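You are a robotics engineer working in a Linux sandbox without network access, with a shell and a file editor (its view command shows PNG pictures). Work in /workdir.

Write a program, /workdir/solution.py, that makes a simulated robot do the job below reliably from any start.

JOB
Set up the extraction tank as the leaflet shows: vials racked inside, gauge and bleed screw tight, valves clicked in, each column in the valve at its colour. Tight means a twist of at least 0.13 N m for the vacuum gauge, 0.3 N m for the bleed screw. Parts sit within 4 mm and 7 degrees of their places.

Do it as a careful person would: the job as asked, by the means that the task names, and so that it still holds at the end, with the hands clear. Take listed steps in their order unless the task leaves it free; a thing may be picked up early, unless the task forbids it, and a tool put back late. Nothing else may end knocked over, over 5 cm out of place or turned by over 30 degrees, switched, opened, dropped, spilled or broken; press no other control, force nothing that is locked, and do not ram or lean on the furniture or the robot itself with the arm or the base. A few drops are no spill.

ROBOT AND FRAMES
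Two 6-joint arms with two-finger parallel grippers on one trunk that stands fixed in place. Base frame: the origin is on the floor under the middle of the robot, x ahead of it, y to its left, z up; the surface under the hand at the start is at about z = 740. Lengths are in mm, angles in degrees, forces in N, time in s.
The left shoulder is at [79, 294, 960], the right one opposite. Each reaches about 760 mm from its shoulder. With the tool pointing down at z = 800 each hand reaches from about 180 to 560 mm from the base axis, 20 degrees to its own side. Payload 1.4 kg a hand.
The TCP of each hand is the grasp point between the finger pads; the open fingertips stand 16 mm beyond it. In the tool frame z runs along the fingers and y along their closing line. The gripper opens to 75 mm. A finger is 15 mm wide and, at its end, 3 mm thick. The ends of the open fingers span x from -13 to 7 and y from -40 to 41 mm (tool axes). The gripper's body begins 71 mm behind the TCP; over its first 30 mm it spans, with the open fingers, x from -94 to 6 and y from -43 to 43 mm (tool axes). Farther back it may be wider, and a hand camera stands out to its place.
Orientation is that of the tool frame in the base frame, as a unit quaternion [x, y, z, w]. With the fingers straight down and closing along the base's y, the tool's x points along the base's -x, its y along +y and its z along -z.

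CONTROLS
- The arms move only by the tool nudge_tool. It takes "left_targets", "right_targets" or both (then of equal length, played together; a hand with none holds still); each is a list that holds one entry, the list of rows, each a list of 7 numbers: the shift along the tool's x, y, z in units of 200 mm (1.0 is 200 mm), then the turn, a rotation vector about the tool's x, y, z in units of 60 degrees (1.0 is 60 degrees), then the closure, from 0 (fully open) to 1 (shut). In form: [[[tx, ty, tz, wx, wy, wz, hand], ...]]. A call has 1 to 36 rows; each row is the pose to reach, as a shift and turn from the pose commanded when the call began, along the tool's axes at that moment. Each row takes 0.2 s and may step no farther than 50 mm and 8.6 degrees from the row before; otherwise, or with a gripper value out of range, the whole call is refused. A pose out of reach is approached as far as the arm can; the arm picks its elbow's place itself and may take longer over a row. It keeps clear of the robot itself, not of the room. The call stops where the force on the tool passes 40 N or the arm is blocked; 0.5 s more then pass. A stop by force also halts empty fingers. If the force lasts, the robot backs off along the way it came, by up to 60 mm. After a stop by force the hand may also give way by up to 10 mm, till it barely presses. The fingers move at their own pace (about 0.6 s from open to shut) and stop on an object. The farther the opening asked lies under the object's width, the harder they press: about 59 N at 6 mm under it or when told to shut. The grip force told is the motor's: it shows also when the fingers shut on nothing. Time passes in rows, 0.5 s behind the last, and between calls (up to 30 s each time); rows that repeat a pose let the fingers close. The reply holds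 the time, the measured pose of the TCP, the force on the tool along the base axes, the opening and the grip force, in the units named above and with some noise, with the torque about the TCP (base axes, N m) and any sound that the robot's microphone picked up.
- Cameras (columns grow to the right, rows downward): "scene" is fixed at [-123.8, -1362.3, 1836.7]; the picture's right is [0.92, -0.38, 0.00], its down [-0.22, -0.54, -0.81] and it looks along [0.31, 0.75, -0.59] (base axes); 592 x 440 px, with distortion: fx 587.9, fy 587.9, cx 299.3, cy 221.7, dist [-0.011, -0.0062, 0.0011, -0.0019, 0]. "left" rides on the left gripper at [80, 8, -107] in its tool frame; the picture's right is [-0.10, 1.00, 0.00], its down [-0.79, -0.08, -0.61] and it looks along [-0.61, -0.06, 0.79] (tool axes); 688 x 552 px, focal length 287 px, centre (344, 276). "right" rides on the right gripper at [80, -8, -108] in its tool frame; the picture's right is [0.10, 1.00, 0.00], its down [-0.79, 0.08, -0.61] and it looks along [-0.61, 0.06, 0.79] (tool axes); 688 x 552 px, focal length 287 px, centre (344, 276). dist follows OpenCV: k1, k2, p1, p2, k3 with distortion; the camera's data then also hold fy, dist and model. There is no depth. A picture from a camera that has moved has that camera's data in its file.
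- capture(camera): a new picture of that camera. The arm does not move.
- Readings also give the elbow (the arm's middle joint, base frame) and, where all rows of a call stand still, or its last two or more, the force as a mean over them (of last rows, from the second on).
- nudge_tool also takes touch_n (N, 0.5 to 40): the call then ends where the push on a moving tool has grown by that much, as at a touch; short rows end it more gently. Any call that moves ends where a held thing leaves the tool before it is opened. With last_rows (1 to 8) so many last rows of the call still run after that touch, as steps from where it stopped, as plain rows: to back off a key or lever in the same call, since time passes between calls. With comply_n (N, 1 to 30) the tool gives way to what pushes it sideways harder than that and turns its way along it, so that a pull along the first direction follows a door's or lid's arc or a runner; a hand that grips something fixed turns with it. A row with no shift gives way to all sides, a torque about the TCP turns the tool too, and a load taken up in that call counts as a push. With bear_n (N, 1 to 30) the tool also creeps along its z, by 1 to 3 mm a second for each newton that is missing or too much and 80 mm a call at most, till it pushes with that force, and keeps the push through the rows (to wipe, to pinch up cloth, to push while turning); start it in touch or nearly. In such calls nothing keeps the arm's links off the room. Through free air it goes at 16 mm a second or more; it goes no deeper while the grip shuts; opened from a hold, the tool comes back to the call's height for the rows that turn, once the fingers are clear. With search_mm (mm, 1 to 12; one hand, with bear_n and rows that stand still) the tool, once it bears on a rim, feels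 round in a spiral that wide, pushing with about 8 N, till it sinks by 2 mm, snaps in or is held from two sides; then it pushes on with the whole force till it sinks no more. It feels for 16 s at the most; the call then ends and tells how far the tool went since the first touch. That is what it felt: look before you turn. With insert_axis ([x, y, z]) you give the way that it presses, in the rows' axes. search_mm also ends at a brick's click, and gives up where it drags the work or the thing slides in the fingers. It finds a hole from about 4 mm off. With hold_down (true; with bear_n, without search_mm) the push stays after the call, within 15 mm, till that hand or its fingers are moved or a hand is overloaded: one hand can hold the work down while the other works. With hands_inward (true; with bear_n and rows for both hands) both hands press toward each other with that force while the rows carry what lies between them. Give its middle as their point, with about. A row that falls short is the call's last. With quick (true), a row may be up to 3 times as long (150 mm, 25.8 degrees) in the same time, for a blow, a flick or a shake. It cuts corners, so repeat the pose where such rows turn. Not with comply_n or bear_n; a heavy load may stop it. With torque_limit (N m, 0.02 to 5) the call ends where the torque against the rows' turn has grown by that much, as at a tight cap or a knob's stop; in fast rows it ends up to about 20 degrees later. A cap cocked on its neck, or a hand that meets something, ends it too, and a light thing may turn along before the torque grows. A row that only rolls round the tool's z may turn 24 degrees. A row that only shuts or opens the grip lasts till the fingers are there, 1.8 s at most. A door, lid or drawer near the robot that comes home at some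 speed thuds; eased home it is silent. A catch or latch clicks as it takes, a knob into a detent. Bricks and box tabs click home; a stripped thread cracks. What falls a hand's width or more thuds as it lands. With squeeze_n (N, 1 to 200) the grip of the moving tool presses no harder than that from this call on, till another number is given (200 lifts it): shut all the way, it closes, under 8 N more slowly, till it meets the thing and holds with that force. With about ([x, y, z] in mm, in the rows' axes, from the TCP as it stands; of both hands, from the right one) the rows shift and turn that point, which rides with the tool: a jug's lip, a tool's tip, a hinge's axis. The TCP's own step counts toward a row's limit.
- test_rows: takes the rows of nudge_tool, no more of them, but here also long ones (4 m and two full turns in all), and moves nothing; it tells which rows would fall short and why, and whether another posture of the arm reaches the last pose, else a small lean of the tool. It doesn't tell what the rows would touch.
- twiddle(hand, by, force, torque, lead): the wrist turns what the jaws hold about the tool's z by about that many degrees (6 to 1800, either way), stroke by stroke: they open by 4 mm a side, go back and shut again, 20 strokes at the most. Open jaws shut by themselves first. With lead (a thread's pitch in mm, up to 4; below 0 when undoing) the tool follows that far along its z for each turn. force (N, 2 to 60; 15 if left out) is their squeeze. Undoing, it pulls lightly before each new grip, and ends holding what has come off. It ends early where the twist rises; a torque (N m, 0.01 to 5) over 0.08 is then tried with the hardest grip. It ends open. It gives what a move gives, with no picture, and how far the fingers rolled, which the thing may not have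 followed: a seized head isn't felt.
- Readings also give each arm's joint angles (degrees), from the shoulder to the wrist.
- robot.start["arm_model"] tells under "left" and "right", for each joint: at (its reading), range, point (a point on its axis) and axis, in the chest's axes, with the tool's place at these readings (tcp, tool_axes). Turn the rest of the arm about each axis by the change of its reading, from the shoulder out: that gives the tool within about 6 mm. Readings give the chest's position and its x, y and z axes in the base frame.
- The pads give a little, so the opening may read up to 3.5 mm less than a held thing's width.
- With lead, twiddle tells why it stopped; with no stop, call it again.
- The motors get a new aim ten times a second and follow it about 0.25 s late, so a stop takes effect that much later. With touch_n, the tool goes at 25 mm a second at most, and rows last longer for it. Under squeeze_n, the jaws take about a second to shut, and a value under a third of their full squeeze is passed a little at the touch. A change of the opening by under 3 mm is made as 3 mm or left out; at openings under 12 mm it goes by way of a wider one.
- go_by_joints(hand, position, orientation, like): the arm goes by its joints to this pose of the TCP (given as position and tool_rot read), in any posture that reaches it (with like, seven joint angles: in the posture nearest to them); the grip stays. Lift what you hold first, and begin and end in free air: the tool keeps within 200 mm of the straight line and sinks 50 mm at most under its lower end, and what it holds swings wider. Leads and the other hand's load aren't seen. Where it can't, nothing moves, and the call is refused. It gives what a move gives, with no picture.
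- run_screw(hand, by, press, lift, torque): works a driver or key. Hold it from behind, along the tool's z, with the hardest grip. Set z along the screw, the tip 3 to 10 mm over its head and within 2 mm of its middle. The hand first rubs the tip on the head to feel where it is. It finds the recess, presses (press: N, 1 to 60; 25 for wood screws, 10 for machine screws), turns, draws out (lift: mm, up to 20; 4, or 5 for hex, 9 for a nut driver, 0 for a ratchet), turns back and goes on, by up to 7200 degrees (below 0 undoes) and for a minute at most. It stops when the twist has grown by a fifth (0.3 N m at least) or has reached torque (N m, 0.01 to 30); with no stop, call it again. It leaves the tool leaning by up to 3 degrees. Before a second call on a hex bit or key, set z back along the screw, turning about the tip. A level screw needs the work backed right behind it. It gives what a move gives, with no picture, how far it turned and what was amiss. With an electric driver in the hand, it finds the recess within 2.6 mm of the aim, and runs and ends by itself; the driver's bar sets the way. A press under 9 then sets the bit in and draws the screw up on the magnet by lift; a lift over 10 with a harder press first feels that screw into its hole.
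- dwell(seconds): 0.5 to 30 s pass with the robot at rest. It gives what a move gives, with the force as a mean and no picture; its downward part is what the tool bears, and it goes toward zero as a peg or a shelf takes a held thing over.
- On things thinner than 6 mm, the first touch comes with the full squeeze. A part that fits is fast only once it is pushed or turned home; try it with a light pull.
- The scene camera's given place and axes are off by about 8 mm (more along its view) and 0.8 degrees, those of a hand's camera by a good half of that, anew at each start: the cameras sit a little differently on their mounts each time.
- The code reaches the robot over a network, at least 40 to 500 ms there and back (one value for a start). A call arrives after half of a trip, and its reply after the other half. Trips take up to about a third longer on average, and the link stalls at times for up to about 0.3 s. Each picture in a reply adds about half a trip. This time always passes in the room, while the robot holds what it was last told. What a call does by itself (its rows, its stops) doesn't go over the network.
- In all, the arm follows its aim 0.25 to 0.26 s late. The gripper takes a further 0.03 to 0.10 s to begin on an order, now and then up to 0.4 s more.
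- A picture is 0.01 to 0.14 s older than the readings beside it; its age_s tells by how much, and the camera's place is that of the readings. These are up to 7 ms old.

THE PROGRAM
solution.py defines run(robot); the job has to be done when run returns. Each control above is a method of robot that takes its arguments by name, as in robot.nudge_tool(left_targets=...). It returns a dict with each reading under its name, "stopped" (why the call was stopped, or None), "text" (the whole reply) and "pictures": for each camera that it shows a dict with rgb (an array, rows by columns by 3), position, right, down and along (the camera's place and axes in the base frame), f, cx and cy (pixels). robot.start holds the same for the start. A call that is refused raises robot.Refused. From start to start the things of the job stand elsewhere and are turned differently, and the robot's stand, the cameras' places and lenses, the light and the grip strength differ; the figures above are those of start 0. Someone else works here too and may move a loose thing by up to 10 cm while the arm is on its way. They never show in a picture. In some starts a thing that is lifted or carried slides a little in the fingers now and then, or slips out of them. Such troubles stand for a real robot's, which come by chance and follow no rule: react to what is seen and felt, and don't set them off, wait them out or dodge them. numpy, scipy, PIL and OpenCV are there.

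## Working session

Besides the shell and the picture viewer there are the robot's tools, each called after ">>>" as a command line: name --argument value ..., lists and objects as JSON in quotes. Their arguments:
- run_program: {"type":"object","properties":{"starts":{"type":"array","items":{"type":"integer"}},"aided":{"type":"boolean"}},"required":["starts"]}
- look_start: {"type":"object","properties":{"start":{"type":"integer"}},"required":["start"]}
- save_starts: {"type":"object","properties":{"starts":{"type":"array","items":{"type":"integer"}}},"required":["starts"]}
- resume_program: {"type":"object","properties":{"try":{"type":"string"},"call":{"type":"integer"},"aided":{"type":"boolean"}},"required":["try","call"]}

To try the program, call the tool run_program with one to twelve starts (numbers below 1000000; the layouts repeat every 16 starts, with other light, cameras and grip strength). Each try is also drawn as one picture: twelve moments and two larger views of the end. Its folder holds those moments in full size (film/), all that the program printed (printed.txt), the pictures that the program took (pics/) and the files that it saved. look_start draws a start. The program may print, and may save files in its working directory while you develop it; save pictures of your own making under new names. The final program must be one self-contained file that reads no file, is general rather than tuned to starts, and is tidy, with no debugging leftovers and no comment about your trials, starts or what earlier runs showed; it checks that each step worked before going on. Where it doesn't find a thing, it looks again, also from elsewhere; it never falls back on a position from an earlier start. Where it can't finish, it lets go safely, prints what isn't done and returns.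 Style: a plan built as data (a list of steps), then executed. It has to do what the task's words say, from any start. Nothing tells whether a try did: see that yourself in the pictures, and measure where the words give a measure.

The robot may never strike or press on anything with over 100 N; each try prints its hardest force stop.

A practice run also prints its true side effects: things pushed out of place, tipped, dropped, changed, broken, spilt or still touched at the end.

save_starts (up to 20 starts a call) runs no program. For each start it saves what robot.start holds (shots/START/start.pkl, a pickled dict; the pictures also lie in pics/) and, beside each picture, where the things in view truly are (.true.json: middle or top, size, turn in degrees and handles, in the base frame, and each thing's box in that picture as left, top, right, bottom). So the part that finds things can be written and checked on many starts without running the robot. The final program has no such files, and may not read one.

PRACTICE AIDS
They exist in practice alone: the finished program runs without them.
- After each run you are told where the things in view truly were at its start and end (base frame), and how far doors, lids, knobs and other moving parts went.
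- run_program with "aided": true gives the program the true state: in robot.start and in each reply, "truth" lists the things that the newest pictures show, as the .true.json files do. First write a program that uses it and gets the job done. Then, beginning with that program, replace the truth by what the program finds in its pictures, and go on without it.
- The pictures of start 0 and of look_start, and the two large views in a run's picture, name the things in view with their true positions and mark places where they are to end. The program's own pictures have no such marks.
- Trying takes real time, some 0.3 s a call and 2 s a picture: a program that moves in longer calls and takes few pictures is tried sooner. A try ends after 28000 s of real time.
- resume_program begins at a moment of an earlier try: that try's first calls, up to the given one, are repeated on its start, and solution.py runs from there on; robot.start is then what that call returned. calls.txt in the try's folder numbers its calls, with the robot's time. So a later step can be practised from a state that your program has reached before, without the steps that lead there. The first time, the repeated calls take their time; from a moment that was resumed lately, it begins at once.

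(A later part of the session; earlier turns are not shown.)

```bash
cd /workdir; cat src/i_job.py dev/head.py
```

```text
# ---------------------------------------------------------------- the job

class Job:
    """The steps of the leaflet. Each one looks at what is done already, so it can be run again."""

    def __init__(self, robot):
        self.body = Body(robot)
        self.belief = Belief(self.body, robot.start["pictures"])
        self.arms = Arms(self.body, self.belief)
        self.eyes = Eyes(self.body, self.belief, self.arms)
        self.hands = Hands(self.body, self.belief, self.arms, self.eyes)
        self.parts = self.eyes.parts
        self.tank, self.rack, self.lid = (self.parts[kind][0] for kind in ("tank", "rack", "lid"))

    def survey(self):
        if self.belief.area is None:
            self.eyes.survey()
        for thing in (self.tank, self.rack):
            self.eyes.review(thing)

    def feel_edge(self, wanted, y):
        """Feels how far toward a wanted x the bench goes on in front of the parts."""
        area, hand = self.belief.area, self.belief.hands["left" if y > 0 else "right"]
        for x in np.arange(max(wanted, area[0, 0] - 80), area[0, 0] - 12, 16):
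            if self.hands.feels_bench(hand, x, y):
                area[0, 0] = x
                return

    def berth(self, thing, wanted, sliding, stuck):
        """The frame nearest to a wanted x that a long thing can take, and the small parts that are in its way."""
        start, others = thing.pose(), [other for other in self.belief.known() if other.parent is None and other is not thing]
        outline = Shape(brick(thing.shape.half[0], thing.shape.half[1], (-10, 200), "black"))
        clouds = [apply(other.pose(), other.shape.cloud) for other in others]
        fixed = np.array([other.big or other in stuck for other in others])
        R = spin(90 * np.sign(start[1, 0]))
        best = start[0, 3] - 8, start, []
        for aside in range(-40, 41, 5):
            for x in np.arange(max(wanted, self.belief.area[0, 0] + 0.55 * thing.shape.half[1]), best[0], 3):
                goal = frame([x, start[1, 3] + aside, BENCH], R)
                way = [inverse(blend(start, goal, s)) for s in (np.linspace(0.3, 1, 4) if sliding else [1])]
                touched = np.array([min(outline.distance(apply(T, cloud)).min() for T in way) for cloud in clouds]) < 6 + 2 * sliding
                if not (touched & fixed).any():
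                    cost = x + 0.15 * abs(aside) + 15 * touched.sum()
                    if cost < best[0]:
                        best = cost, goal, [other for other, hit in zip(others, touched) if hit]
                    break
        return best[1:]

    def lane(self, places):
        return np.abs(places[:, 1] - self.tank.middle()[1]) < 200

    def draw_tank(self, wanted):
        """Makes room in front of the tank and slides it toward the robot."""
        self.eyes.review(self.tank)
        if self.tank.pose()[0, 3] < wanted + 10:
            return
        row = [thing for thing in (self.rack, self.lid) if thing.parent is None and thing.middle()[0] < self.tank.middle()[0]]
        row = sorted(row, key=lambda thing: thing.middle()[0]) + [self.tank]
        gaps = [a.shape.half[1] + b.shape.half[1] + 10 for a, b in zip(row, row[1:])]
        self.feel_edge(wanted - sum(gaps) - 0.55 * row[0].shape.half[1], row[0].middle()[1])
        stuck = []
        for k, thing in enumerate(row):
            for _ in range(7):
                self.eyes.review(thing)
                goal, in_the_way = self.berth(thing, wanted - sum(gaps[k:]), thing is self.tank, stuck)
                if thing.pose()[0, 3] - goal[0, 3] < 10:
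                    break
                if in_the_way:
                    stuck += [other for other in in_the_way if not self.hands.put_aside(other, self.lane, self.port(0))]
                elif thing is self.tank:
                    self.hands.draw(thing, goal)
                else:
                    self.hands.move(thing, Seat(None, goal, 8))

    def in_tank(self, thing, height, depth, slack):
        """Sees to it that the rack or the lid is in the tank, whichever way round it lies now."""
        self.eyes.review(thing)
        flipped = thing.pose()[:3, 0] @ self.tank.pose()[:3, 0] < 0
        self.hands.bring(thing, Seat(self.tank, frame([0, 0, height], spin(180 * flipped)), depth, slack))

    def from_left(self, k):
        """The number of the port that is the kth from the robot's left."""
        return k if self.lid.pose()[1, 0] < 0 else len(SLOTS) - 1 - k

    def port(self, k):
        return Seat(self.lid, frame([SLOTS[self.from_left(k)], 0, 15.6]), 10, 8.8, "snap")

    def bring_one(self, kind, seat):
        """Sees to it that one of several like things is in a seat, taking the handiest that can be got."""
        def bother(thing):
            if thing.lost:
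                return np.inf
            if thing.fast or thing.parent is seat.host:
                return 0
            return thing.middle()[0] + 300 * (thing.pose()[2, 2] < 0.9) + 100 * len(thing.failed)

        free = [thing for thing in self.parts[kind] if thing.goal is None or gap(thing.goal.frame, seat.frame)[0] < 1]
        for thing in free:
            thing.goal = None
        *first, last = sorted(free, key=bother)[:2]
        for thing in first:
            try:
                return self.hands.bring(thing, seat)
            except Trouble as trouble:
                if thing.parent is seat.host:
                    raise
                print("Taking another %s, since %s." % (kind, trouble))
                thing.goal = None
                self.hands.recover()
        self.hands.bring(last, seat)

    def set_rack(self):
        self.in_tank(self.rack, 13.5, 80, 5.5)

    def rack_vial(self, k):
        self.bring_one("vial", Seat(self.rack, frame([SLOTS[k], 0, 5]), 46.7, 4))

    def set_lid(self):
        self.in_tank(self.lid, 88.5, 6, 3.3)

    def screw_on(self, kind, x, slack):
        thing, seat = self.parts[kind][0], Seat(self.lid, frame([x, 0, 26]), 11, slack, "thread")
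        self.set_lid()
        self.hands.bring(thing, seat)
        self.hands.tighten(thing, seat)

    def click_valve(self, k):
        self.set_lid()
        self.bring_one("valve", self.port(k))

    def set_column(self, k):
        self.set_lid()
        k = self.from_left(k)
        self.hands.bring(self.parts[COLOURS[k]][0], Seat(self.lid, frame([SLOTS[k], 0, 38.6]), 9, 4.5))

    def inspect(self, *kinds):
        """Looks the tank over from several sides, and puts right what isn't in its place."""
        for _ in range(3):
            place = apply(self.tank.pose(), 100 * UP)
            sights = self.eyes.circle(self.eyes.nearest_hand(place), place)
            amiss = [thing for kind in kinds for thing in self.parts[kind]
                     if not (is_seated(thing, thing.goal) and self.eyes.shows(thing, sights))]
            for thing in amiss:
                self.eyes.relocate(thing)
            amiss = [thing for thing in amiss if not is_seated(thing, thing.goal)]
            if not amiss:
                return
            for thing in amiss:
                self.hands.bring(thing, thing.goal)
        raise Trouble("the %s doesn't stay in its place" % amiss[0].name)

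    def stand_clear(self):
        self.hands.recover()
        for hand in self.belief.hands.values():
            self.arms.park(hand)


PLAN = [
    ("finding the parts", Job.survey),
    ("drawing the tank within reach", Job.draw_tank, 470),
    ("the rack in the tank", Job.set_rack),
    ("drawing the tank nearer", Job.draw_tank, 400),
    *[("vial %d in the rack" % (k + 1), Job.rack_vial, k) for k in range(5)],
    ("checking the vials", Job.inspect, "rack", "vial"),
    ("the lid on the tank", Job.set_lid),
    ("the vacuum gauge screwed tight", Job.screw_on, "gauge", -STUD, 7),
    ("the bleed screw screwed tight", Job.screw_on, "screw", STUD, 11),
    *[("valve %d clicked in" % (k + 1), Job.click_valve, k) for k in range(5)],
    *[("column %d in its valve" % (k + 1), Job.set_column, k) for k in range(5)],
    ("checking the lid and the columns", Job.inspect, "lid", *COLOURS),
]


def perform(robot, job, words, action, *arguments):
    """Runs a step, up to three times; says whether it has worked."""
    for _ in range(3):
        try:
            job.hands.recover()
            action(job, *arguments)
            return True
        except (Trouble, robot.Refused, np.linalg.LinAlgError) as trouble:
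            print("Trouble with %s: %s." % (words, trouble))
    return False


def run(robot):
    job = Job(robot)
    done = next((k for k, step in enumerate(PLAN) if not perform(robot, job, *step)), len(PLAN))
    perform(robot, job, "standing clear", Job.stand_clear)
    if done < len(PLAN):
        print("Not done: %s." % "; ".join(step[0] for step in PLAN[done:]))
    else:
        print("The tank is set up.")

# ======== development only
import pickle, time, sys, traceback, re
np.set_printoptions(precision=1,suppress=True,linewidth=190)
LOG=open('log.txt','w'); REC=[None]; LOOKS=[]; TRUTH=[]; STATES=[]
def say(*a): print('%4d %5.0f'%(len(REC[0].calls),REC[0].clock) if REC[0] else '',*a,file=LOG,flush=True)
class Recorder:
    """keeps every call and reply, so that a run can be replayed offline"""
    def __init__(s,robot): s.r=robot; s.start=robot.start; s.Refused=robot.Refused; s.calls=[]; s.npic=0; s.clock=0; REC[0]=s
    def __getattr__(s,name):
        def call(**k):
            if s.clock>min(LIMIT,T0[0]+STEP_LIMIT): raise Overtime()
            try: r=getattr(s.r,name)(**k)
            except s.r.Refused as e: s.calls.append((name,k,str(e))); say('REFUSED',name,e); raise
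            small=r
            if r.get('pictures'): small={**r,'pictures':{n:{**p,'rgb':s.npic} for n,p in r['pictures'].items()}}
            s.calls.append((name,k,small)); s.npic+=name=='capture'; s.clock=r.get('clock',s.clock)
            if r.get('truth'): TRUTH[:]=r['truth']
            if name not in('capture','test_rows'):
                t=' | '.join(l for l in r['text'].split('\n') if l.strip() and not l.startswith(('stops so','hardest')) and ('reach' in l or not re.match(r'(clock|left|right|chest)[ _:]',l)))
                if t or r['stopped']: say('     <%s>'%name,r['stopped'] or '',t[:400])
            return r
        return call
    def save(s):
        pickle.dump((dict(s.start),s.calls),open('calls.pkl','wb')); pickle.dump(LOOKS,open('looks.pkl','wb')); pickle.dump(STATES,open('states.pkl','wb'))
def dump(belief):
    return dict(things=[(t.kind,None if t.local is None else t.pose(),t.sunk_to,t.lost) for t in belief.things if t.shape],area=belief.area,
                hands={n:(h.errors,h.camera.local) for n,h in belief.hands.items()})
def state(job):
    B=job.belief; idx=lambda t:None if t is None else t.name if isinstance(t,Hand) else B.things.index(t)
    return dict(call=len(REC[0].calls),things=[(t.kind,t.local,idx(t.parent),t.lost,t.sunk_to,t.fast,t.goal and tuple(t.goal._replace(host=idx(t.goal.host)))) for t in B.things],area=B.area,cov=B.cov.astype(np.float32),
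                hands={n:dict(errors=h.errors,grey=h.grey,held=idx(h.held),gripped=h.gripped,drive={k:np.copy(v) for k,v in vars(h.drive).items() if k not in('chain','name')}) for n,h in B.hands.items()})
def restore(job,S):
    B=job.belief; get=lambda i:None if i is None else B.hands[i] if isinstance(i,str) else B.things[i]
    for t,(k,local,parent,lost,sunk,fast,goal) in zip(B.things,S['things']): t.local,t.parent,t.lost,t.sunk_to,t.fast,t.goal=local,get(parent),lost,sunk,fast,goal and Seat(get(goal[0]),*goal[1:])
    B.area,B.cov=S['area'],S['cov'].astype(float)
    for n,h in B.hands.items():
        d=S['hands'][n]; h.errors,h.grey,h.held,h.gripped=d['errors'],d['grey'],get(d['held']),d['gripped']
        for k,v in d['drive'].items(): setattr(h.drive,k,v if v.ndim else v.item())
        h.q,h.opening=h.drive.q,h.drive.opening
def true(name):
    return [(t['centre'],t['yaw'],t['tilt']) for t in TRUTH if name in t['name']]
def which(robot):
    S={0:-123.8,1:343.5,2:180.3,3:-171.7,4:141.2,5:171.1,6:-85.6,7:166.2,8:221.7,9:230.7,10:51.,11:19.2,12:-40.2,13:57.6,14:71.9,15:260.1}
    return min(S,key=lambda k:abs(S[k]-robot.start['pictures']['scene']['position'][0]))
def trace(cls,name,after=None,before=None):
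    if not hasattr(cls,name): return
    f=getattr(cls,name)
    def g(self,*a,**k):
        b=before(self,*a,**k) if before else None
        r=f(self,*a,**k)
        if after:
            t=after(self,r,b,*a,**k)
            if t: say(*t)
        return r
    setattr(cls,name,g)
def rel(t,seat):
    return t.pose()[:3,3]-seat_frame(seat)[:3,3], 'lean %.1f'%offset_from(t,seat)[2]
def posed(T): return '(%d %d %d y%.0f p%.0f)'%(*T[:3,3],heading(T[:3,1])-90,np.degrees(np.arctan2(T[:3,2]@cross(T[:3,1],UP),-T[2,2])))
def alpha(g): return np.degrees(np.arctan2(g.frame[0,2],-g.frame[2,2]))
def _look(s,r,b,hand,*a,**k):
    LOOKS.append(dict(call=len(REC[0].calls),eye=hand.camera.pose(),things=[(t.kind,t.pose(),r.get(t)) for t in s.belief.known()]))
    held=[h.held for h in s.belief.hands.values() if h.held]
    o=['  look',hand.name[0],' '.join('%s%.2f'%(t.kind[:3],v) for t,v in r.items() if v<.6 or t in held)]
    if held and b is not None: o+=['shift',held[0].local[:3,3]-b[:3,3],'%.1fdeg'%gap(held[0].local,b)[1]]
    return o
trace(Eyes,'look',_look,lambda s,hand,*a,**k:next((h.held.local for h in s.belief.hands.values() if h.held),None))
trace(Eyes,'side_look',lambda s,r,b,h,p:['  side look',b,'->',off(h),'lean %.1f'%offset_from(h.held,SEAT[0])[2]],lambda s,h,p:off(h))
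trace(Eyes,'relocate',lambda s,r,b,t,*a,**k:['  RELOCATED' if t.lost or b is None or norm(b-t.middle())>4 else '  stays',t.kind,b,'->',t.middle(),'axis',t.pose()[:3,2],'LOST'*bool(t.lost),t.parent and t.parent.kind],lambda s,t,*a,**k:(say('  relocate',t.kind),None if t.local is None else t.middle())[1])
trace(Eyes,'check_lengthwise',lambda s,r,b,v,t:norm(t.middle()-b)>1 and ['  SLID',t.kind,b,'->',t.middle()],lambda s,v,t:t.middle())
trace(Eyes,'bears_out',lambda s,r,b,t,v:['  found' if r else '  PHANTOM',t.kind,t.middle()])
trace(Eyes,'comb',None,lambda s,t,*a:say('  COMB',t.kind))
trace(Eyes,'shows',lambda s,r,b,t,sights:not r and ['  not shown',t.kind,[round(sh[t],2) for _,sh in sights if t in sh]])
trace(Planner,'plan',lambda s,r,b,seat,*a,**k:[' plan',s.thing.kind,s.thing.middle(),'axis',s.thing.pose()[:3,2]]+([r[1].name,'a%.0f w%.0f'%(alpha(r[2]),r[2].width),apply(r[2].frame,PADS),'cost %.1f'%r[0],'' if r[3] is seat else 'STOP %s %s'%(seat_frame(r[3])[:3,3],r[3].host and r[3].host.kind)] if r else ['NO PLAN'])+['TIGHT'*(s.tight<0),'%.1fs'%(time.process_time()-b)],lambda *a,**k:time.process_time())
trace(Hands,'upright_grip',lambda s,r,b,t,*a:[' upright',t.kind,r[0].name,'a%.0f'%alpha(r[1]),apply(r[1].frame,PADS)])
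trace(Hands,'straddle',lambda s,r,b,h,t,g,*a,**k:['  straddle',posed(r.frame),'err',(h.pose()-r.frame)[:3,3],'open %.0f'%r.opening] if r else ['  MOVED',t.kind])
trace(Hands,'grasp',lambda s,r,b,h,t,g,*a,**k:r and ['  grasp %.1f/%.1f %.0fN'%(h.opening,g.width,h.drive.grip_force)])
trace(Hands,'carry',lambda s,r,b,h,seat,*a,**k:['  carry',posed(h.pose()),'open %.1f'%h.opening,*rel(h.held,seat)])
SEAT=[None]
trace(Hands,'carry',None,lambda s,h,seat:SEAT.__setitem__(0,seat))
trace(Hands,'click',None,lambda s,h,t,g,seat:SEAT.__setitem__(0,seat))
def off(h):
    T=seat_frame(SEAT[0]); return h.held.pose()[:3,3]-T[:3,3]
trace(Hands,'lower',lambda s,r,b,h,g,*a,**k:['   lower',b,'->',off(h),'F',h.drive.force],lambda s,h,g,*a,**k:off(h))
trace(Hands,'bear',lambda s,r,b,h,f0,f1:f1 and h.held and ['    push %.0f'%f1,off(h),'F',h.drive.force,'lean %.1f'%offset_from(h.held,SEAT[0])[2]])
trace(Hands,'swing',lambda s,r,b,h,T,c,a0,a1,n=0,*a,**k:n and ['   swing %.0f..%.0f'%(a0,a1),r,'at %.0f'%np.degrees(angle_about(UP,T[:3,1],h.pose()[:3,1])),'ft %.2f'%h.drive.torque[2],'err',(h.pose()-turned(T,c,a1))[:3,3],'o %.1f %.0fN'%(h.opening,h.drive.grip_force)])
trace(Hands,'feels_bench',lambda s,r,b,h,x,y:['  bench at %.0f'%x,r])
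trace(Hands,'has_entered',lambda s,r,b,h,seat,*a,**k:['  entered' if r else '  NOT ENTERED',*rel(h.held,seat),'fast'*bool(h.held.fast)])
trace(Hands,'transfer',lambda s,r,b,h,t,g,seat:[' put' if r else ' NOT PUT',t.kind,*rel(t,seat)])
trace(Hands,'tighten',lambda s,r,b,t,seat:[' tightened',t.kind,*rel(t,seat)])
trace(Hands,'abandon',None,lambda s,h:say('  ABANDON',h.held.kind))
trace(Hands,'draw',lambda s,r,b,t,g,*a,**k:[' drawn',b,'->',t.pose()[:3,3],'goal',g[:3,3],'yaw %.1f'%heading(t.pose()[:3,0])],lambda s,t,*a,**k:t.pose()[:3,3])
trace(Eyes,'check_ends',lambda s,r,b,v,t:b@t.pose()[:3,2]<0 and ['  FLIPPED',t.kind,t.middle()],lambda s,v,t:t.pose()[:3,2])
trace(Eyes,'has_come_along',lambda s,r,b,*a:r and ['  CAME ALONG'])
trace(Hands,'sink',lambda s,r,b,h,*a:['   sink',b,'->',off(h),'F',h.drive.force],lambda s,h,*a:off(h))
LIMIT=3000; STEP_LIMIT=620; T0=[0]
class Overtime(Exception): pass
def execute(robot,plan,S=None):
    robot=Recorder(robot); job=Job(robot); failed=0
    if S: restore(job,S)
    try:
        for step in plan:
            say('STEP',step[0]); T0[0]=robot.clock; STATES.append((step[0],state(job)))
            if not perform(robot,job,*step):
                STATES.append(('failed',state(job))); print('FAILED',step[0]); failed+=1
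                break
            if step[1] is Job.survey: pickle.dump(dump(job.belief),open('survey.pkl','wb')); say('lost',[t.kind for t in job.belief.things if t.lost])
            robot.save()
        perform(robot,job,'clear',Job.stand_clear)
        for t in job.belief.known():
            if t.parent is not None: say('final',t.kind,t.local[:3,3],t.local[:3,2]*57)
    except Exception: say(traceback.format_exc()); print(traceback.format_exc()[-300:])
    finally: robot.save(); _print('clock %.0f pics %d cpu %.0f'%(robot.clock,robot.npic,time.process_time()))
def run(robot): execute(robot,PLAN)
_print=print
def print(*a,**k):
    if 'file' not in k: say('PRINT',*a)
    _print(*a,**k)
```

```bash
cd /workdir; cat src/c_sight.py
```

```text
# ---------------------------------------------------------------- what is believed

class Thing:
    """A part, or a camera: its frame within its parent, which is a hand, another thing or nothing."""

    def __init__(self, kind, slot):
        self.kind, self.slot = kind, slot
        self.name = kind + " column" * (kind in COLOURS)
        self.shape = SHAPES.get(kind)
        self.local, self.parent = None, None
        self.big = self.shape is not None and self.shape.radius > 60
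        self.lost = self.shape is not None
        self.misses = 0                           # how many pictures in a row have failed to show it
        self.sunk_to = 0.0                        # the height up to which it is in a holder
        self.failed = []                          # the hands and grips that have not worked on it
        self.goal = None                          # the seat that it is bound for
        self.fast = False                         # whether a catch or a thread holds it there

    def pose(self):
        return self.local if self.parent is None else self.parent.pose() @ self.local

    def middle(self):
        return apply(self.pose(), self.shape.centre)

    def root(self):
        return self if self.parent is None else self.parent.root()

    def twists(self):
        """How the frame moves (at the base's origin) with each uncertain number."""
        J, R = np.zeros((6, UNKNOWNS)), np.eye(3)
        if self.parent is not None:
            J, R = self.parent.twists(), self.parent.pose()[:3, :3]
        J[:, self.slot] = carried(-self.pose()[:3, 3]) @ np.kron(np.eye(2), R)
        return J

    def correct(self, step):
        self.local = twisted(self.local, step, self.local[:3, 3])


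# A place within a host (None: the bench). It is entered from depth mm above; a thing less than slack mm over it is in.
# Its lock is what makes a thing fast there, if anything does: "snap" or "thread".
Seat = namedtuple("Seat", "host frame depth slack lock", defaults=(4.0, None))


def seat_frame(seat):
    return seat.frame if seat.host is None else seat.host.pose() @ seat.frame


def offset_from(thing, seat):
    """How far a thing is beside and above its seat, and by how many degrees it leans.

    A long thing is measured at its worse end, a round one at its foot or where it passes the seat's mouth."""
    T, S = thing.pose(), seat_frame(seat)
    sunk = np.clip(S[2, 3] + seat.depth - T[2, 3], 0, seat.depth)
    points = np.outer([-1, 1], [thing.shape.half[0], 0, 0]) if thing.big else [sunk * UP]
    errors = apply(T, points) - apply(S, points)
    return np.linalg.norm(errors[:, :2], axis=1).max(), errors[:, 2].max(), np.degrees(np.arccos(np.clip(T[:3, 2] @ S[:3, 2], -1, 1)))


def is_in(thing, seat):
    beside, above, lean = offset_from(thing, seat)
    if seat.host is None:
        return beside < 18 and above < 8 and lean < 30
    return beside < 3.5 + (2 if thing.big else seat.depth / 30) and -5 < above < seat.slack and lean < 12


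class Hand:
    """The true tool frame of an arm. Its errors: 6 joint offsets, 6 of play, 2 of sag and 5 of the shoulder's place."""

    def __init__(self, drive, slot):
        self.drive, self.name, self.chain, self.slot = drive, drive.name, drive.chain, slot
        self.side = 1 if self.name == "left" else -1
        self.errors = np.r_[np.zeros(12), SAG, np.zeros(5)]
        self.q, self.opening = drive.q, drive.opening
        self.parent = self.camera = self.held = self.gripped = self.source = self.grey = None
        self.kind, self.lost = "hand", False
        self.cache = (None, None)

    @property
    def shape(self):
        return gripper(round(self.opening), self.side)

    def holds(self):
        return self.held is not None and self.opening > 0.65 * self.gripped

    def effects(self, q):
        torques = self.chain.weight_torques(q)
        return np.c_[np.eye(6), np.eye(6), torques * [0, 1, 1, 0, 0, 0], torques * [0, 0, 0, 1, 1, 1]]

    def base(self):
        return twisted(np.eye(4), np.r_[self.errors[14:], 0], self.chain.points[0])

    def forward(self, q):
        """The true tool frame and joint axes for a reading."""
        T, points, axes = self.chain.forward(q + self.effects(q) @ self.errors[:14])
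        base = self.base()
        return base @ T, apply(base, points), axes @ base[:3, :3].T

    def solve(self, T, exact=True):
        """The reading at which the tool truly has a frame; None if it is out of reach."""
        true = self.chain.solve(inverse(self.base()) @ T)
        if true is None:
            return None
        q = true - self.errors[:6]
        if exact:
            q = true - self.effects(q) @ self.errors[:14]
        return q if self.leeway(q) > 0 else None

    def leeway(self, q):
        """How many degrees the tightest joint has left, as it is read and as it truly stands."""
        offsets = self.errors[:6]
        return np.degrees(min((q + np.minimum(offsets, 0) - self.chain.low - STAY_OFF).min(),
                              (self.chain.high - STAY_OFF * [1, 1, 0, 1, 1, 1] - q - np.maximum(offsets, 0)).min()))

    def trunk_room(self, q, opening=40):
        """How far the hand keeps from the robot's body, both truly and as the robot reckons."""
        corners = gripper(round(opening), self.side).extremes
        return TRUNK.distance(np.vstack([apply(T, corners) for T in (self.forward(q)[0], self.chain.forward(q)[0])])).min()

    def state(self):
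        key = self.q.tobytes() + self.errors.tobytes()
        if key != self.cache[0]:
            self.cache = key, self.forward(self.q)
        return self.cache[1]

    def pose(self):
        return self.state()[0]

    def root(self):
        return self

    def twists(self):
        _, points, axes = self.state()
        J = np.zeros((6, UNKNOWNS))
        J[:, self.slot] = np.c_[np.vstack([np.cross(points, axes).T, axes.T]) @ self.effects(self.q),
                                carried(-points[0])[:, :5]]
        return J

    def correct(self, step):
        self.errors = self.errors + step


ARM_ERRORS = 19
UNKNOWNS = 2 * ARM_ERRORS + 6 * 26
COARSE = 4                                        # pixels to one of a rendering
PLAY = np.radians([0.07, 0.06, 0.08, 0.12, 0.1, 0.1])
STAY_OFF = np.radians([2, 2, 10, 1.5, 20, 1.5])    # from the joints' ends and from singular postures
SAG = np.radians([0.03, 0.45])                    # per N m, of the big and of the small joints


def carried(offset):
    """Takes a twist to a point that lies at an offset from its own."""
    M = np.eye(6)
    M[:3, 3:] = np.cross(offset, np.eye(3))
    return M


def twisted(T, twist, centre):
    R = turn(twist[3:])
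    return frame(centre + twist[:3] + R @ (T[:3, 3] - centre), R @ T[:3, :3])


def spread(mm, degrees):
    """Covariance of a twist from its standard deviations along and about each axis."""
    return np.diag(np.r_[np.broadcast_to(mm, 3), np.radians(np.broadcast_to(degrees, 3))] ** 2)


class Belief:
    """A Kalman filter over the arms' errors, the cameras' mounts and the poses of all parts."""

    def __init__(self, body, pictures):
        self.cov = np.zeros((UNKNOWNS, UNKNOWNS))
        self.hands = {name: Hand(drive, slice(ARM_ERRORS * k, ARM_ERRORS * (k + 1)))
                      for k, (name, drive) in enumerate(body.drives.items())}
        self.things = []
        self.area = None                          # the corners of the part of the bench that the job takes up
        for name, hand in self.hands.items():
            picture = pictures[name]
            axes = Rotation.from_matrix(np.c_[picture["right"], picture["down"], picture["along"]]).as_matrix()
            hand.camera = self.add("camera")
            hand.camera.local, hand.camera.parent = inverse(hand.drive.told) @ frame(picture["position"], axes), hand
        self.forget_arms()

    def add(self, kind):
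        first = 2 * ARM_ERRORS + 6 * len(self.things)
        self.things.append(Thing(kind, slice(first, first + 6)))
        return self.things[-1]

    def known(self):
        return [thing for thing in self.things if thing.shape and not thing.root().lost]

    def lose(self, thing):
        thing.local, thing.parent, thing.lost = thing.pose(), None, True

    def other(self, hand):
        return self.hands["right" if hand.name == "left" else "left"]

    def reset(self, block, cov):
        self.cov[block.slot, :] = self.cov[:, block.slot] = 0
        self.cov[block.slot, block.slot] = cov

    def forget_arms(self):
        for hand in self.hands.values():
            self.reset(hand, np.diag(np.r_[np.radians([0.8, 0.8, 0.8, 2.8, 1.6, 2.2]), PLAY, 0.6 * SAG,
                                           13, 4, 4, np.radians([0.4, 0.8])] ** 2))
            self.reset(hand.camera, spread([6, 5, 7], 0.6))

    def put(self, thing, T, cov, parent=None, pivot=None):
        """Sets a pose anew; cov is about the pivot and along the parent's axes."""
        thing.local, thing.parent, thing.lost = T if parent is None else inverse(parent.pose()) @ T, parent, False
        thing.misses = 0
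        self.reset(thing, 0.0)
        self.loosen(thing, cov, thing.middle() if pivot is None else pivot)

    def loosen(self, thing, cov, pivot):
        R = np.eye(3) if thing.parent is None else thing.parent.pose()[:3, :3]
        M = carried((thing.pose()[:3, 3] - pivot) @ R)
        self.cov[thing.slot, thing.slot] += M @ cov @ M.T

    def advance(self, readings):
        """Takes new joint readings and openings; the play fades with the way gone."""
        for name, (q, opening) in readings.items():
            hand = self.hands[name]
            kept = np.exp(-np.abs(q - hand.q).max() / 0.5)
            play = slice(hand.slot.start + 6, hand.slot.start + 12)
            self.cov[play, :] *= kept
            self.cov[:, play] *= kept
            self.cov[play, play] += np.diag(PLAY ** 2 * (1 - kept ** 2))
            hand.errors = hand.errors * np.r_[np.ones(6), np.full(6, kept), np.ones(7)]
            hand.q, hand.opening = q, opening

    def link(self, thing, seer):
        """How a thing's middle moves against another frame with each uncertain number."""
        return carried(apply(thing.pose(), thing.shape.centre)) @ (thing.twists() - seer.twists())

    def doubt(self, thing, seer):
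        H = self.link(thing, seer)
        return H @ self.cov @ H.T

    def slack(self, hand, point):
        """How unsure it is where a point by the known things lies, as a hand's camera sees it."""
        anchors = [thing.twists() for thing in self.known() if thing.parent is None][:1]
        H = carried(point) @ (hand.camera.twists() - sum(anchors))
        return H @ self.cov @ H.T

    def scene(self, without=None):
        things = self.known() + list(self.hands.values())
        return [(thing.shape, thing.pose()) for thing in things if thing is not without] + [(TRUNK, np.eye(4))]

    def rendering(self, view):
        """Coarse pictures of the depth, the colour and the number of the known things in a view."""
        self.advance(view.readings)
        eye = view.hand.camera.pose()
        grid = np.dstack(np.meshgrid(*(np.arange(0, n, COARSE) + (COARSE - 1) / 2 for n in view.size)))
        rays = view.rays(eye, grid.reshape(-1, 2))
        reach, colour, owner = cast(self.scene(), eye[:3, 3], rays)
        depth = (reach * (rays @ eye[:3, 2])).astype(np.float32).reshape(grid.shape[:2])
        near = cv2.erode(depth, np.ones((5, 5)))
        return np.where(near < 135, near, depth), colour.reshape(*depth.shape, 3).astype(np.float32), owner.reshape(depth.shape)

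    def misfit(self, fit):
        """The twist from where a fit saw its thing to where it is believed to be."""
        now, seen = fit.thing.pose(), fit.camera.pose() @ fit.relative
        centre = fit.thing.shape.centre
        return np.r_[apply(now, centre) - apply(seen, centre), turn_of(now[:3, :3] @ seen[:3, :3].T)]

    def surprise(self, fit):
        """Squared Mahalanobis distance between a fit and the belief."""
        weight, pull = fit.information()
        pull = pull - weight @ self.misfit(fit)
        return float(pull @ np.linalg.pinv(weight + weight @ self.doubt(fit.thing, fit.camera) @ weight, 1e-13) @ pull)

    def update(self, fit):
        total = np.zeros(UNKNOWNS)
        for _ in range(4):
            weight, pull = fit.information()
            H = self.link(fit.thing, fit.camera)
            gain = self.cov @ H.T @ np.linalg.inv(np.eye(6) + weight @ H @ self.cov @ H.T)
            step = gain @ (pull - weight @ (self.misfit(fit) - H @ total)) - total
            total += step
            for block in [*self.hands.values(), *self.things]:
                if block.parent is not None or block.shape is not None and step[block.slot].any():
                    block.correct(step[block.slot])
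            if norm((H @ step) * [1, 1, 1, 200, 200, 200]) < 1:
                break
        self.cov -= gain @ weight @ H @ self.cov
        self.cov = (self.cov + self.cov.T) / 2


# ---------------------------------------------------------------- pictures

class View:
    """One picture of a hand camera, in multiples of the bench's colour."""

    def __init__(self, belief, hand, picture, readings):
        self.hand, self.readings = hand, readings
        self.focal, self.middle = picture["f"], np.array([picture["cx"], picture["cy"]]) - 0.5
        rgb = cv2.GaussianBlur(np.asarray(picture["rgb"], np.float32), (0, 0), 0.7)
        self.size = np.array(rgb.shape[1::-1])
        belief.advance(readings)
        pixels = np.dstack(np.meshgrid(*(np.arange(6, n, 12) for n in self.size))).reshape(-1, 2)
        eye, rays = self.eye()[:3, 3], self.rays(self.eye(), pixels)
        reach = (BENCH - eye[2]) / np.minimum(rays[:, 2], -1e-3)
        bare = (reach < 450) & within_reach(eye + reach[:, None] * rays) & np.isinf(cast(belief.scene(), eye, rays)[0])
        if bare.sum() > 200 or hand.grey is None:
            hand.grey = commonest(rgb[pixels[bare, 1], pixels[bare, 0]], hand.grey)
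        self.image, self.ceiling = rgb / hand.grey.astype(np.float32), 255 / hand.grey

    def eye(self):
        """The camera's frame when the picture was taken, by what is now known of the arm."""
        return self.hand.forward(self.readings[self.hand.name][0])[0] @ self.hand.camera.local

    def project(self, camera, points):
        local = (points - camera[:3, 3]) @ camera[:3, :3]
        pixels = self.middle + self.focal * local[..., :2] / np.maximum(local[..., 2:], 1.0)
        return pixels, local

    def rays(self, camera, pixels):
        return unit(np.c_[(pixels - self.middle) / self.focal, np.ones(len(pixels))]) @ camera[:3, :3].T

    def inside(self, pixels, border=4):
        return ((pixels >= border) & (pixels <= self.size - 1 - border)).all(-1)


def sample(image, pixels):
    return cv2.remap(image, pixels.astype(np.float32), None, cv2.INTER_LINEAR, borderMode=cv2.BORDER_REPLICATE)


def commonest(colours, guess=None):
    grey = np.percentile(colours, 60, axis=0) if guess is None else guess
    for width in (0.35, 0.25, 0.15, 0.1):
        near = np.abs(colours / grey - 1).max(1) < width
        grey = np.median(colours[near], axis=0) if near.any() else grey
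    return grey


def within_reach(places):
    return (places[:, 0] > 130) & (places[:, 0] < 780) & (np.abs(places[:, 1]) < 720)


def cast(scene, eye, rays):
    """Distance, colour and place in the scene (a list of shapes with frames) of what each ray hits."""
    reach, colour, owner = np.full(len(rays), np.inf), np.ones((len(rays), 3)), np.full(len(rays), -1)
    for k, (shape, T) in enumerate(scene):
        to = apply(T, shape.centre) - eye
        near = np.flatnonzero(to @ to - np.maximum(rays @ to, 0) ** 2 < shape.radius ** 2)
        if len(near):
            t, tone, normal = shape.cast(apply(inverse(T), eye), rays[near] @ T[:3, :3])
            first = t < reach[near]
            near = near[first]
            reach[near], owner[near] = t[first], k
            colour[near] = tone[first] * (0.67 + 0.33 * normal[first] @ T[2, :3])[:, None]
    return reach, colour, owner


class Fit:
    """Fits the edges of a thing to a picture, starting from a pose with a given doubt."""

    def __init__(self, view, thing, T, doubt, others):
        self.view, self.thing, self.others = view, thing, others
        self.camera = view.hand.camera
        self.eye = self.camera.pose()
        self.T, self.moved = T, np.zeros(6)
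        self.support = self.amount = 0.0
        self.doubt = doubt + spread(0.3, 0.1)
        if self.outline() and (not self.search() or self.outline()):
            self.refine()
        self.relative = inverse(self.eye) @ self.T

    def outline(self):
        """Chooses the edge points that show, each with the step of colour expected across it."""
        view, shape, eye = self.view, self.thing.shape, self.eye[:3, 3]
        scale = norm(apply(self.T, shape.centre) - eye) / view.focal
        points, directions = shape.edges(apply(inverse(self.T), eye), scale * (5 if self.thing.big else 2.2))
        points, directions = apply(self.T, points), directions @ self.T[:3, :3].T
        pixels, local = view.project(self.eye, points)
        along = view.project(self.eye, points + directions)[0] - pixels
        keep = view.inside(pixels) & (local[:, 2] > 30) & (np.linalg.norm(along, axis=1) * scale > 0.25)
        points, pixels, across = points[keep], pixels[keep], unit(along[keep])[:, ::-1] * [1, -1]
        if len(points) < 8:
            return False
        offsets = np.array([0, -1.4, 1.4])[:, None, None]
        scene = [(shape, self.T)] + self.others
        reach, colour, owner = (a.reshape(3, len(points), -1) for a in
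                                cast(scene, eye, view.rays(self.eye, (pixels + offsets * across).reshape(-1, 2))))
        depth = np.linalg.norm(points - eye, axis=1)
        wide = cast(self.others, eye, view.rays(self.eye, (pixels + 2.5 * offsets[1:] * across).reshape(-1, 2)))[0]
        self.expect(colour[1], colour[2])
        keep = (reach[0, :, 0] > depth - 0.8) & (wide.reshape(2, -1).min(0) > depth - 6) & (self.size > 1.5)
        keep &= (owner[1:, :, 0] == 0).any(0) & ((points[:, 2] > self.thing.sunk_to) | self.thing.big)
        self.points, self.across = apply(inverse(self.T), points[keep]), across[keep]
        self.expect(colour[1, keep], colour[2, keep])
        return keep.sum() >= 8

    def expect(self, before, after):
        """Sets the steps of colour in a measure that makes little of light and shade on either side."""
        before, after = np.minimum(before, self.view.ceiling), np.minimum(after, self.view.ceiling)
        sides = np.stack([before, after], 2)
        self.whiten = np.linalg.inv(np.linalg.cholesky(0.065 ** 2 * np.eye(3) + 0.1 ** 2 * sides @ sides.transpose(0, 2, 1)))
        step = np.einsum("nij,nj->ni", self.whiten, after - before)
        self.contrast, self.size = unit(step), np.linalg.norm(step, axis=1)
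        self.worth, self.brighter = np.minimum(self.size / 4, 1), np.sign((after - before).sum(1))

    def profiles(self, offsets):
        """How sharply the colour steps as expected, at offsets across each edge; and the edges' leverage."""
        points = apply(self.T, self.points)
        pixels, local = self.view.project(self.eye, points)
        lever = np.c_[self.across, -(self.across * local[:, :2]).sum(1) / local[:, 2]] * self.view.focal / local[:, 2:]
        lever = lever @ self.eye[:3, :3].T
        lever = np.c_[lever, np.cross(points - apply(self.T, self.thing.shape.centre), lever)]
        if offsets is None:
            return lever
        places = pixels[:, None] + offsets[:, None] * self.across[:, None]
        half = 0.8 * self.across[:, None]
        steps = (sample(self.view.image, places + half) - sample(self.view.image, places - half)) @ self.whiten.transpose(0, 2, 1)
        along = np.einsum("ntc,nc->nt", steps, self.contrast)
        stray = np.sqrt(np.maximum((steps ** 2).sum(2) - along ** 2, 0))
        return np.maximum(along - 0.4 * stray, 0) * self.view.inside(places, 1), lever

    def shift(self, twist):
        self.T = twisted(self.T, twist, apply(self.T, self.thing.shape.centre))
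        self.moved += twist

    def search(self):
        """Tries many poses within the doubt; says whether the best lies well off the first."""
        root = np.linalg.cholesky(self.doubt + 1e-12 * np.eye(6))
        width = np.percentile(np.linalg.norm(self.profiles(None) @ root, axis=1), 90)
        if width < 0.7:
            return False
        span = min(3 * width + 2, 60)
        step = 0.5 if span < 12 else 1.0
        offsets = np.arange(-span, span, step)
        strength, lever = self.profiles(offsets)
        strength = (strength / (strength + 0.12 * self.size[:, None])).astype(np.float32)
        strength *= self.worth[:, None] * 60 / self.worth.sum()
        some = slice(None, None, len(lever) // 300 + 1)
        strength, lever = strength[some] * some.step, lever[some] @ root
        random = np.random.default_rng(0)
        best, scatter = np.zeros((1, 6)), 1.2
        while True:
            blur = max(0.25 * scatter * width, 0.5)
            smooth = cv2.GaussianBlur(strength, (2 * int(3 * blur / step) + 1, 1), blur / step) * max(1.0, blur / 1.2)
            tries = np.vstack([best, best[random.integers(len(best), size=700)] + scatter * random.normal(size=(700, 6))])
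            at = np.clip((tries @ lever.T + span) / step + 0.5, 0, len(offsets) - 1).astype(int)
            score = smooth[np.arange(len(lever)), at].sum(1) - 0.25 * (tries ** 2).sum(1)
            best = tries[np.argsort(-score)[:12]]
            if scatter * width < 0.8:
                break
            scatter *= 0.6
        self.shift(root @ best[0])
        return np.abs(lever @ best[0]).max() > 2

    def refine(self):
        offsets = np.arange(-3, 3.01, 0.5)
        prior = np.linalg.inv(self.doubt)
        for window in (1.6, 1.2, 1.0, 0.8):
            strength, lever = self.profiles(offsets)
            rows = np.arange(len(strength))
            peak = np.clip((strength * np.exp(-0.5 * (offsets / (1.5 * window)) ** 2)).argmax(1), 2, len(offsets) - 3)
            for _ in range(2):
                peak = np.clip(peak + np.sign(strength[rows, peak + 1] - strength[rows, peak - 1]).astype(int)
                               * (np.maximum(strength[rows, peak + 1], strength[rows, peak - 1]) > strength[rows, peak]),
                               1, len(offsets) - 2)
            before, top, after = (strength[rows, peak + k] for k in (-1, 0, 1))
            error = offsets[peak] + 0.25 * (after - before) / np.maximum(2 * top - before - after, 1e-6)
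            sure = np.clip((top - 0.12) / (0.14 * self.size), 0, 1) * (top >= np.maximum(before, after))
            error = np.clip(error, -3, 3)
            weights = sure * self.worth / (1 + (error / window) ** 2) ** 2 / 0.6 ** 2
            # Blur lets bright parts swell into dark ones; that shared shift is left out of the fit.
            swell = self.brighter * weights / np.sqrt(weights.sum() + 1 / 0.25 ** 2)
            self.weight = lever.T @ (weights[:, None] * lever) - np.outer(swell @ lever, swell @ lever)
            self.pull = lever.T @ (weights * error) - (swell @ lever) * (swell @ error)
            step = np.linalg.solve(self.weight + prior, self.pull - prior @ self.moved)
            self.shift(step)
            self.pull -= self.weight @ step
        self.errors, self.sure = error - lever @ step, sure
        worth = self.worth ** 2
        self.amount = worth.sum()
        self.support = float((worth * sure * (np.abs(self.errors) < 1.2)).sum() / worth.sum())

    def information(self):
        """The fit as a quadratic in the thing's twist, no sharper than the shapes are true."""
        R = np.kron(np.eye(2), self.camera.pose()[:3, :3] @ self.eye[:3, :3].T)
        soften = np.linalg.inv(np.eye(6) + self.weight @ spread(0.2, 10 / self.thing.shape.radius))
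        return R @ soften @ self.weight @ R.T, R @ soften @ self.pull


class FingerFit(Fit):
    """Fits the outline of a hand's own open fingers, which tells how its camera is mounted."""

    def outline(self):
        hand, points, across = self.thing, [], []
        for sign in (-1, 1):
            outer = np.c_[FINGER[:, 1], sign * (hand.opening / 2 + FINGER[:, 3]), FINGER[:, 0]]
            inner = np.c_[FINGER[:, 2], np.full(len(FINGER), sign * hand.opening / 2), FINGER[:, 0]]
            for line, outward in ((outer[1:-1], sign), (inner[1:-2], -sign)):
                for a, b in zip(line, line[1:]):
                    points.append(spaced(a, b, 1.5))
                    ends = self.view.project(self.eye, apply(self.T, [a, b, a + [0, outward, 0]]))[0]
                    normal = unit(ends[1] - ends[0])[::-1] * [1, -1]
                    across.append(np.tile(normal * np.sign(normal @ (ends[2] - ends[0])), (len(points[-1]), 1)))
        self.points, self.across = np.vstack(points), np.vstack(across)
        self.expect(np.full((len(self.points), 3), 0.4), np.ones((len(self.points), 3)))
        return True
```

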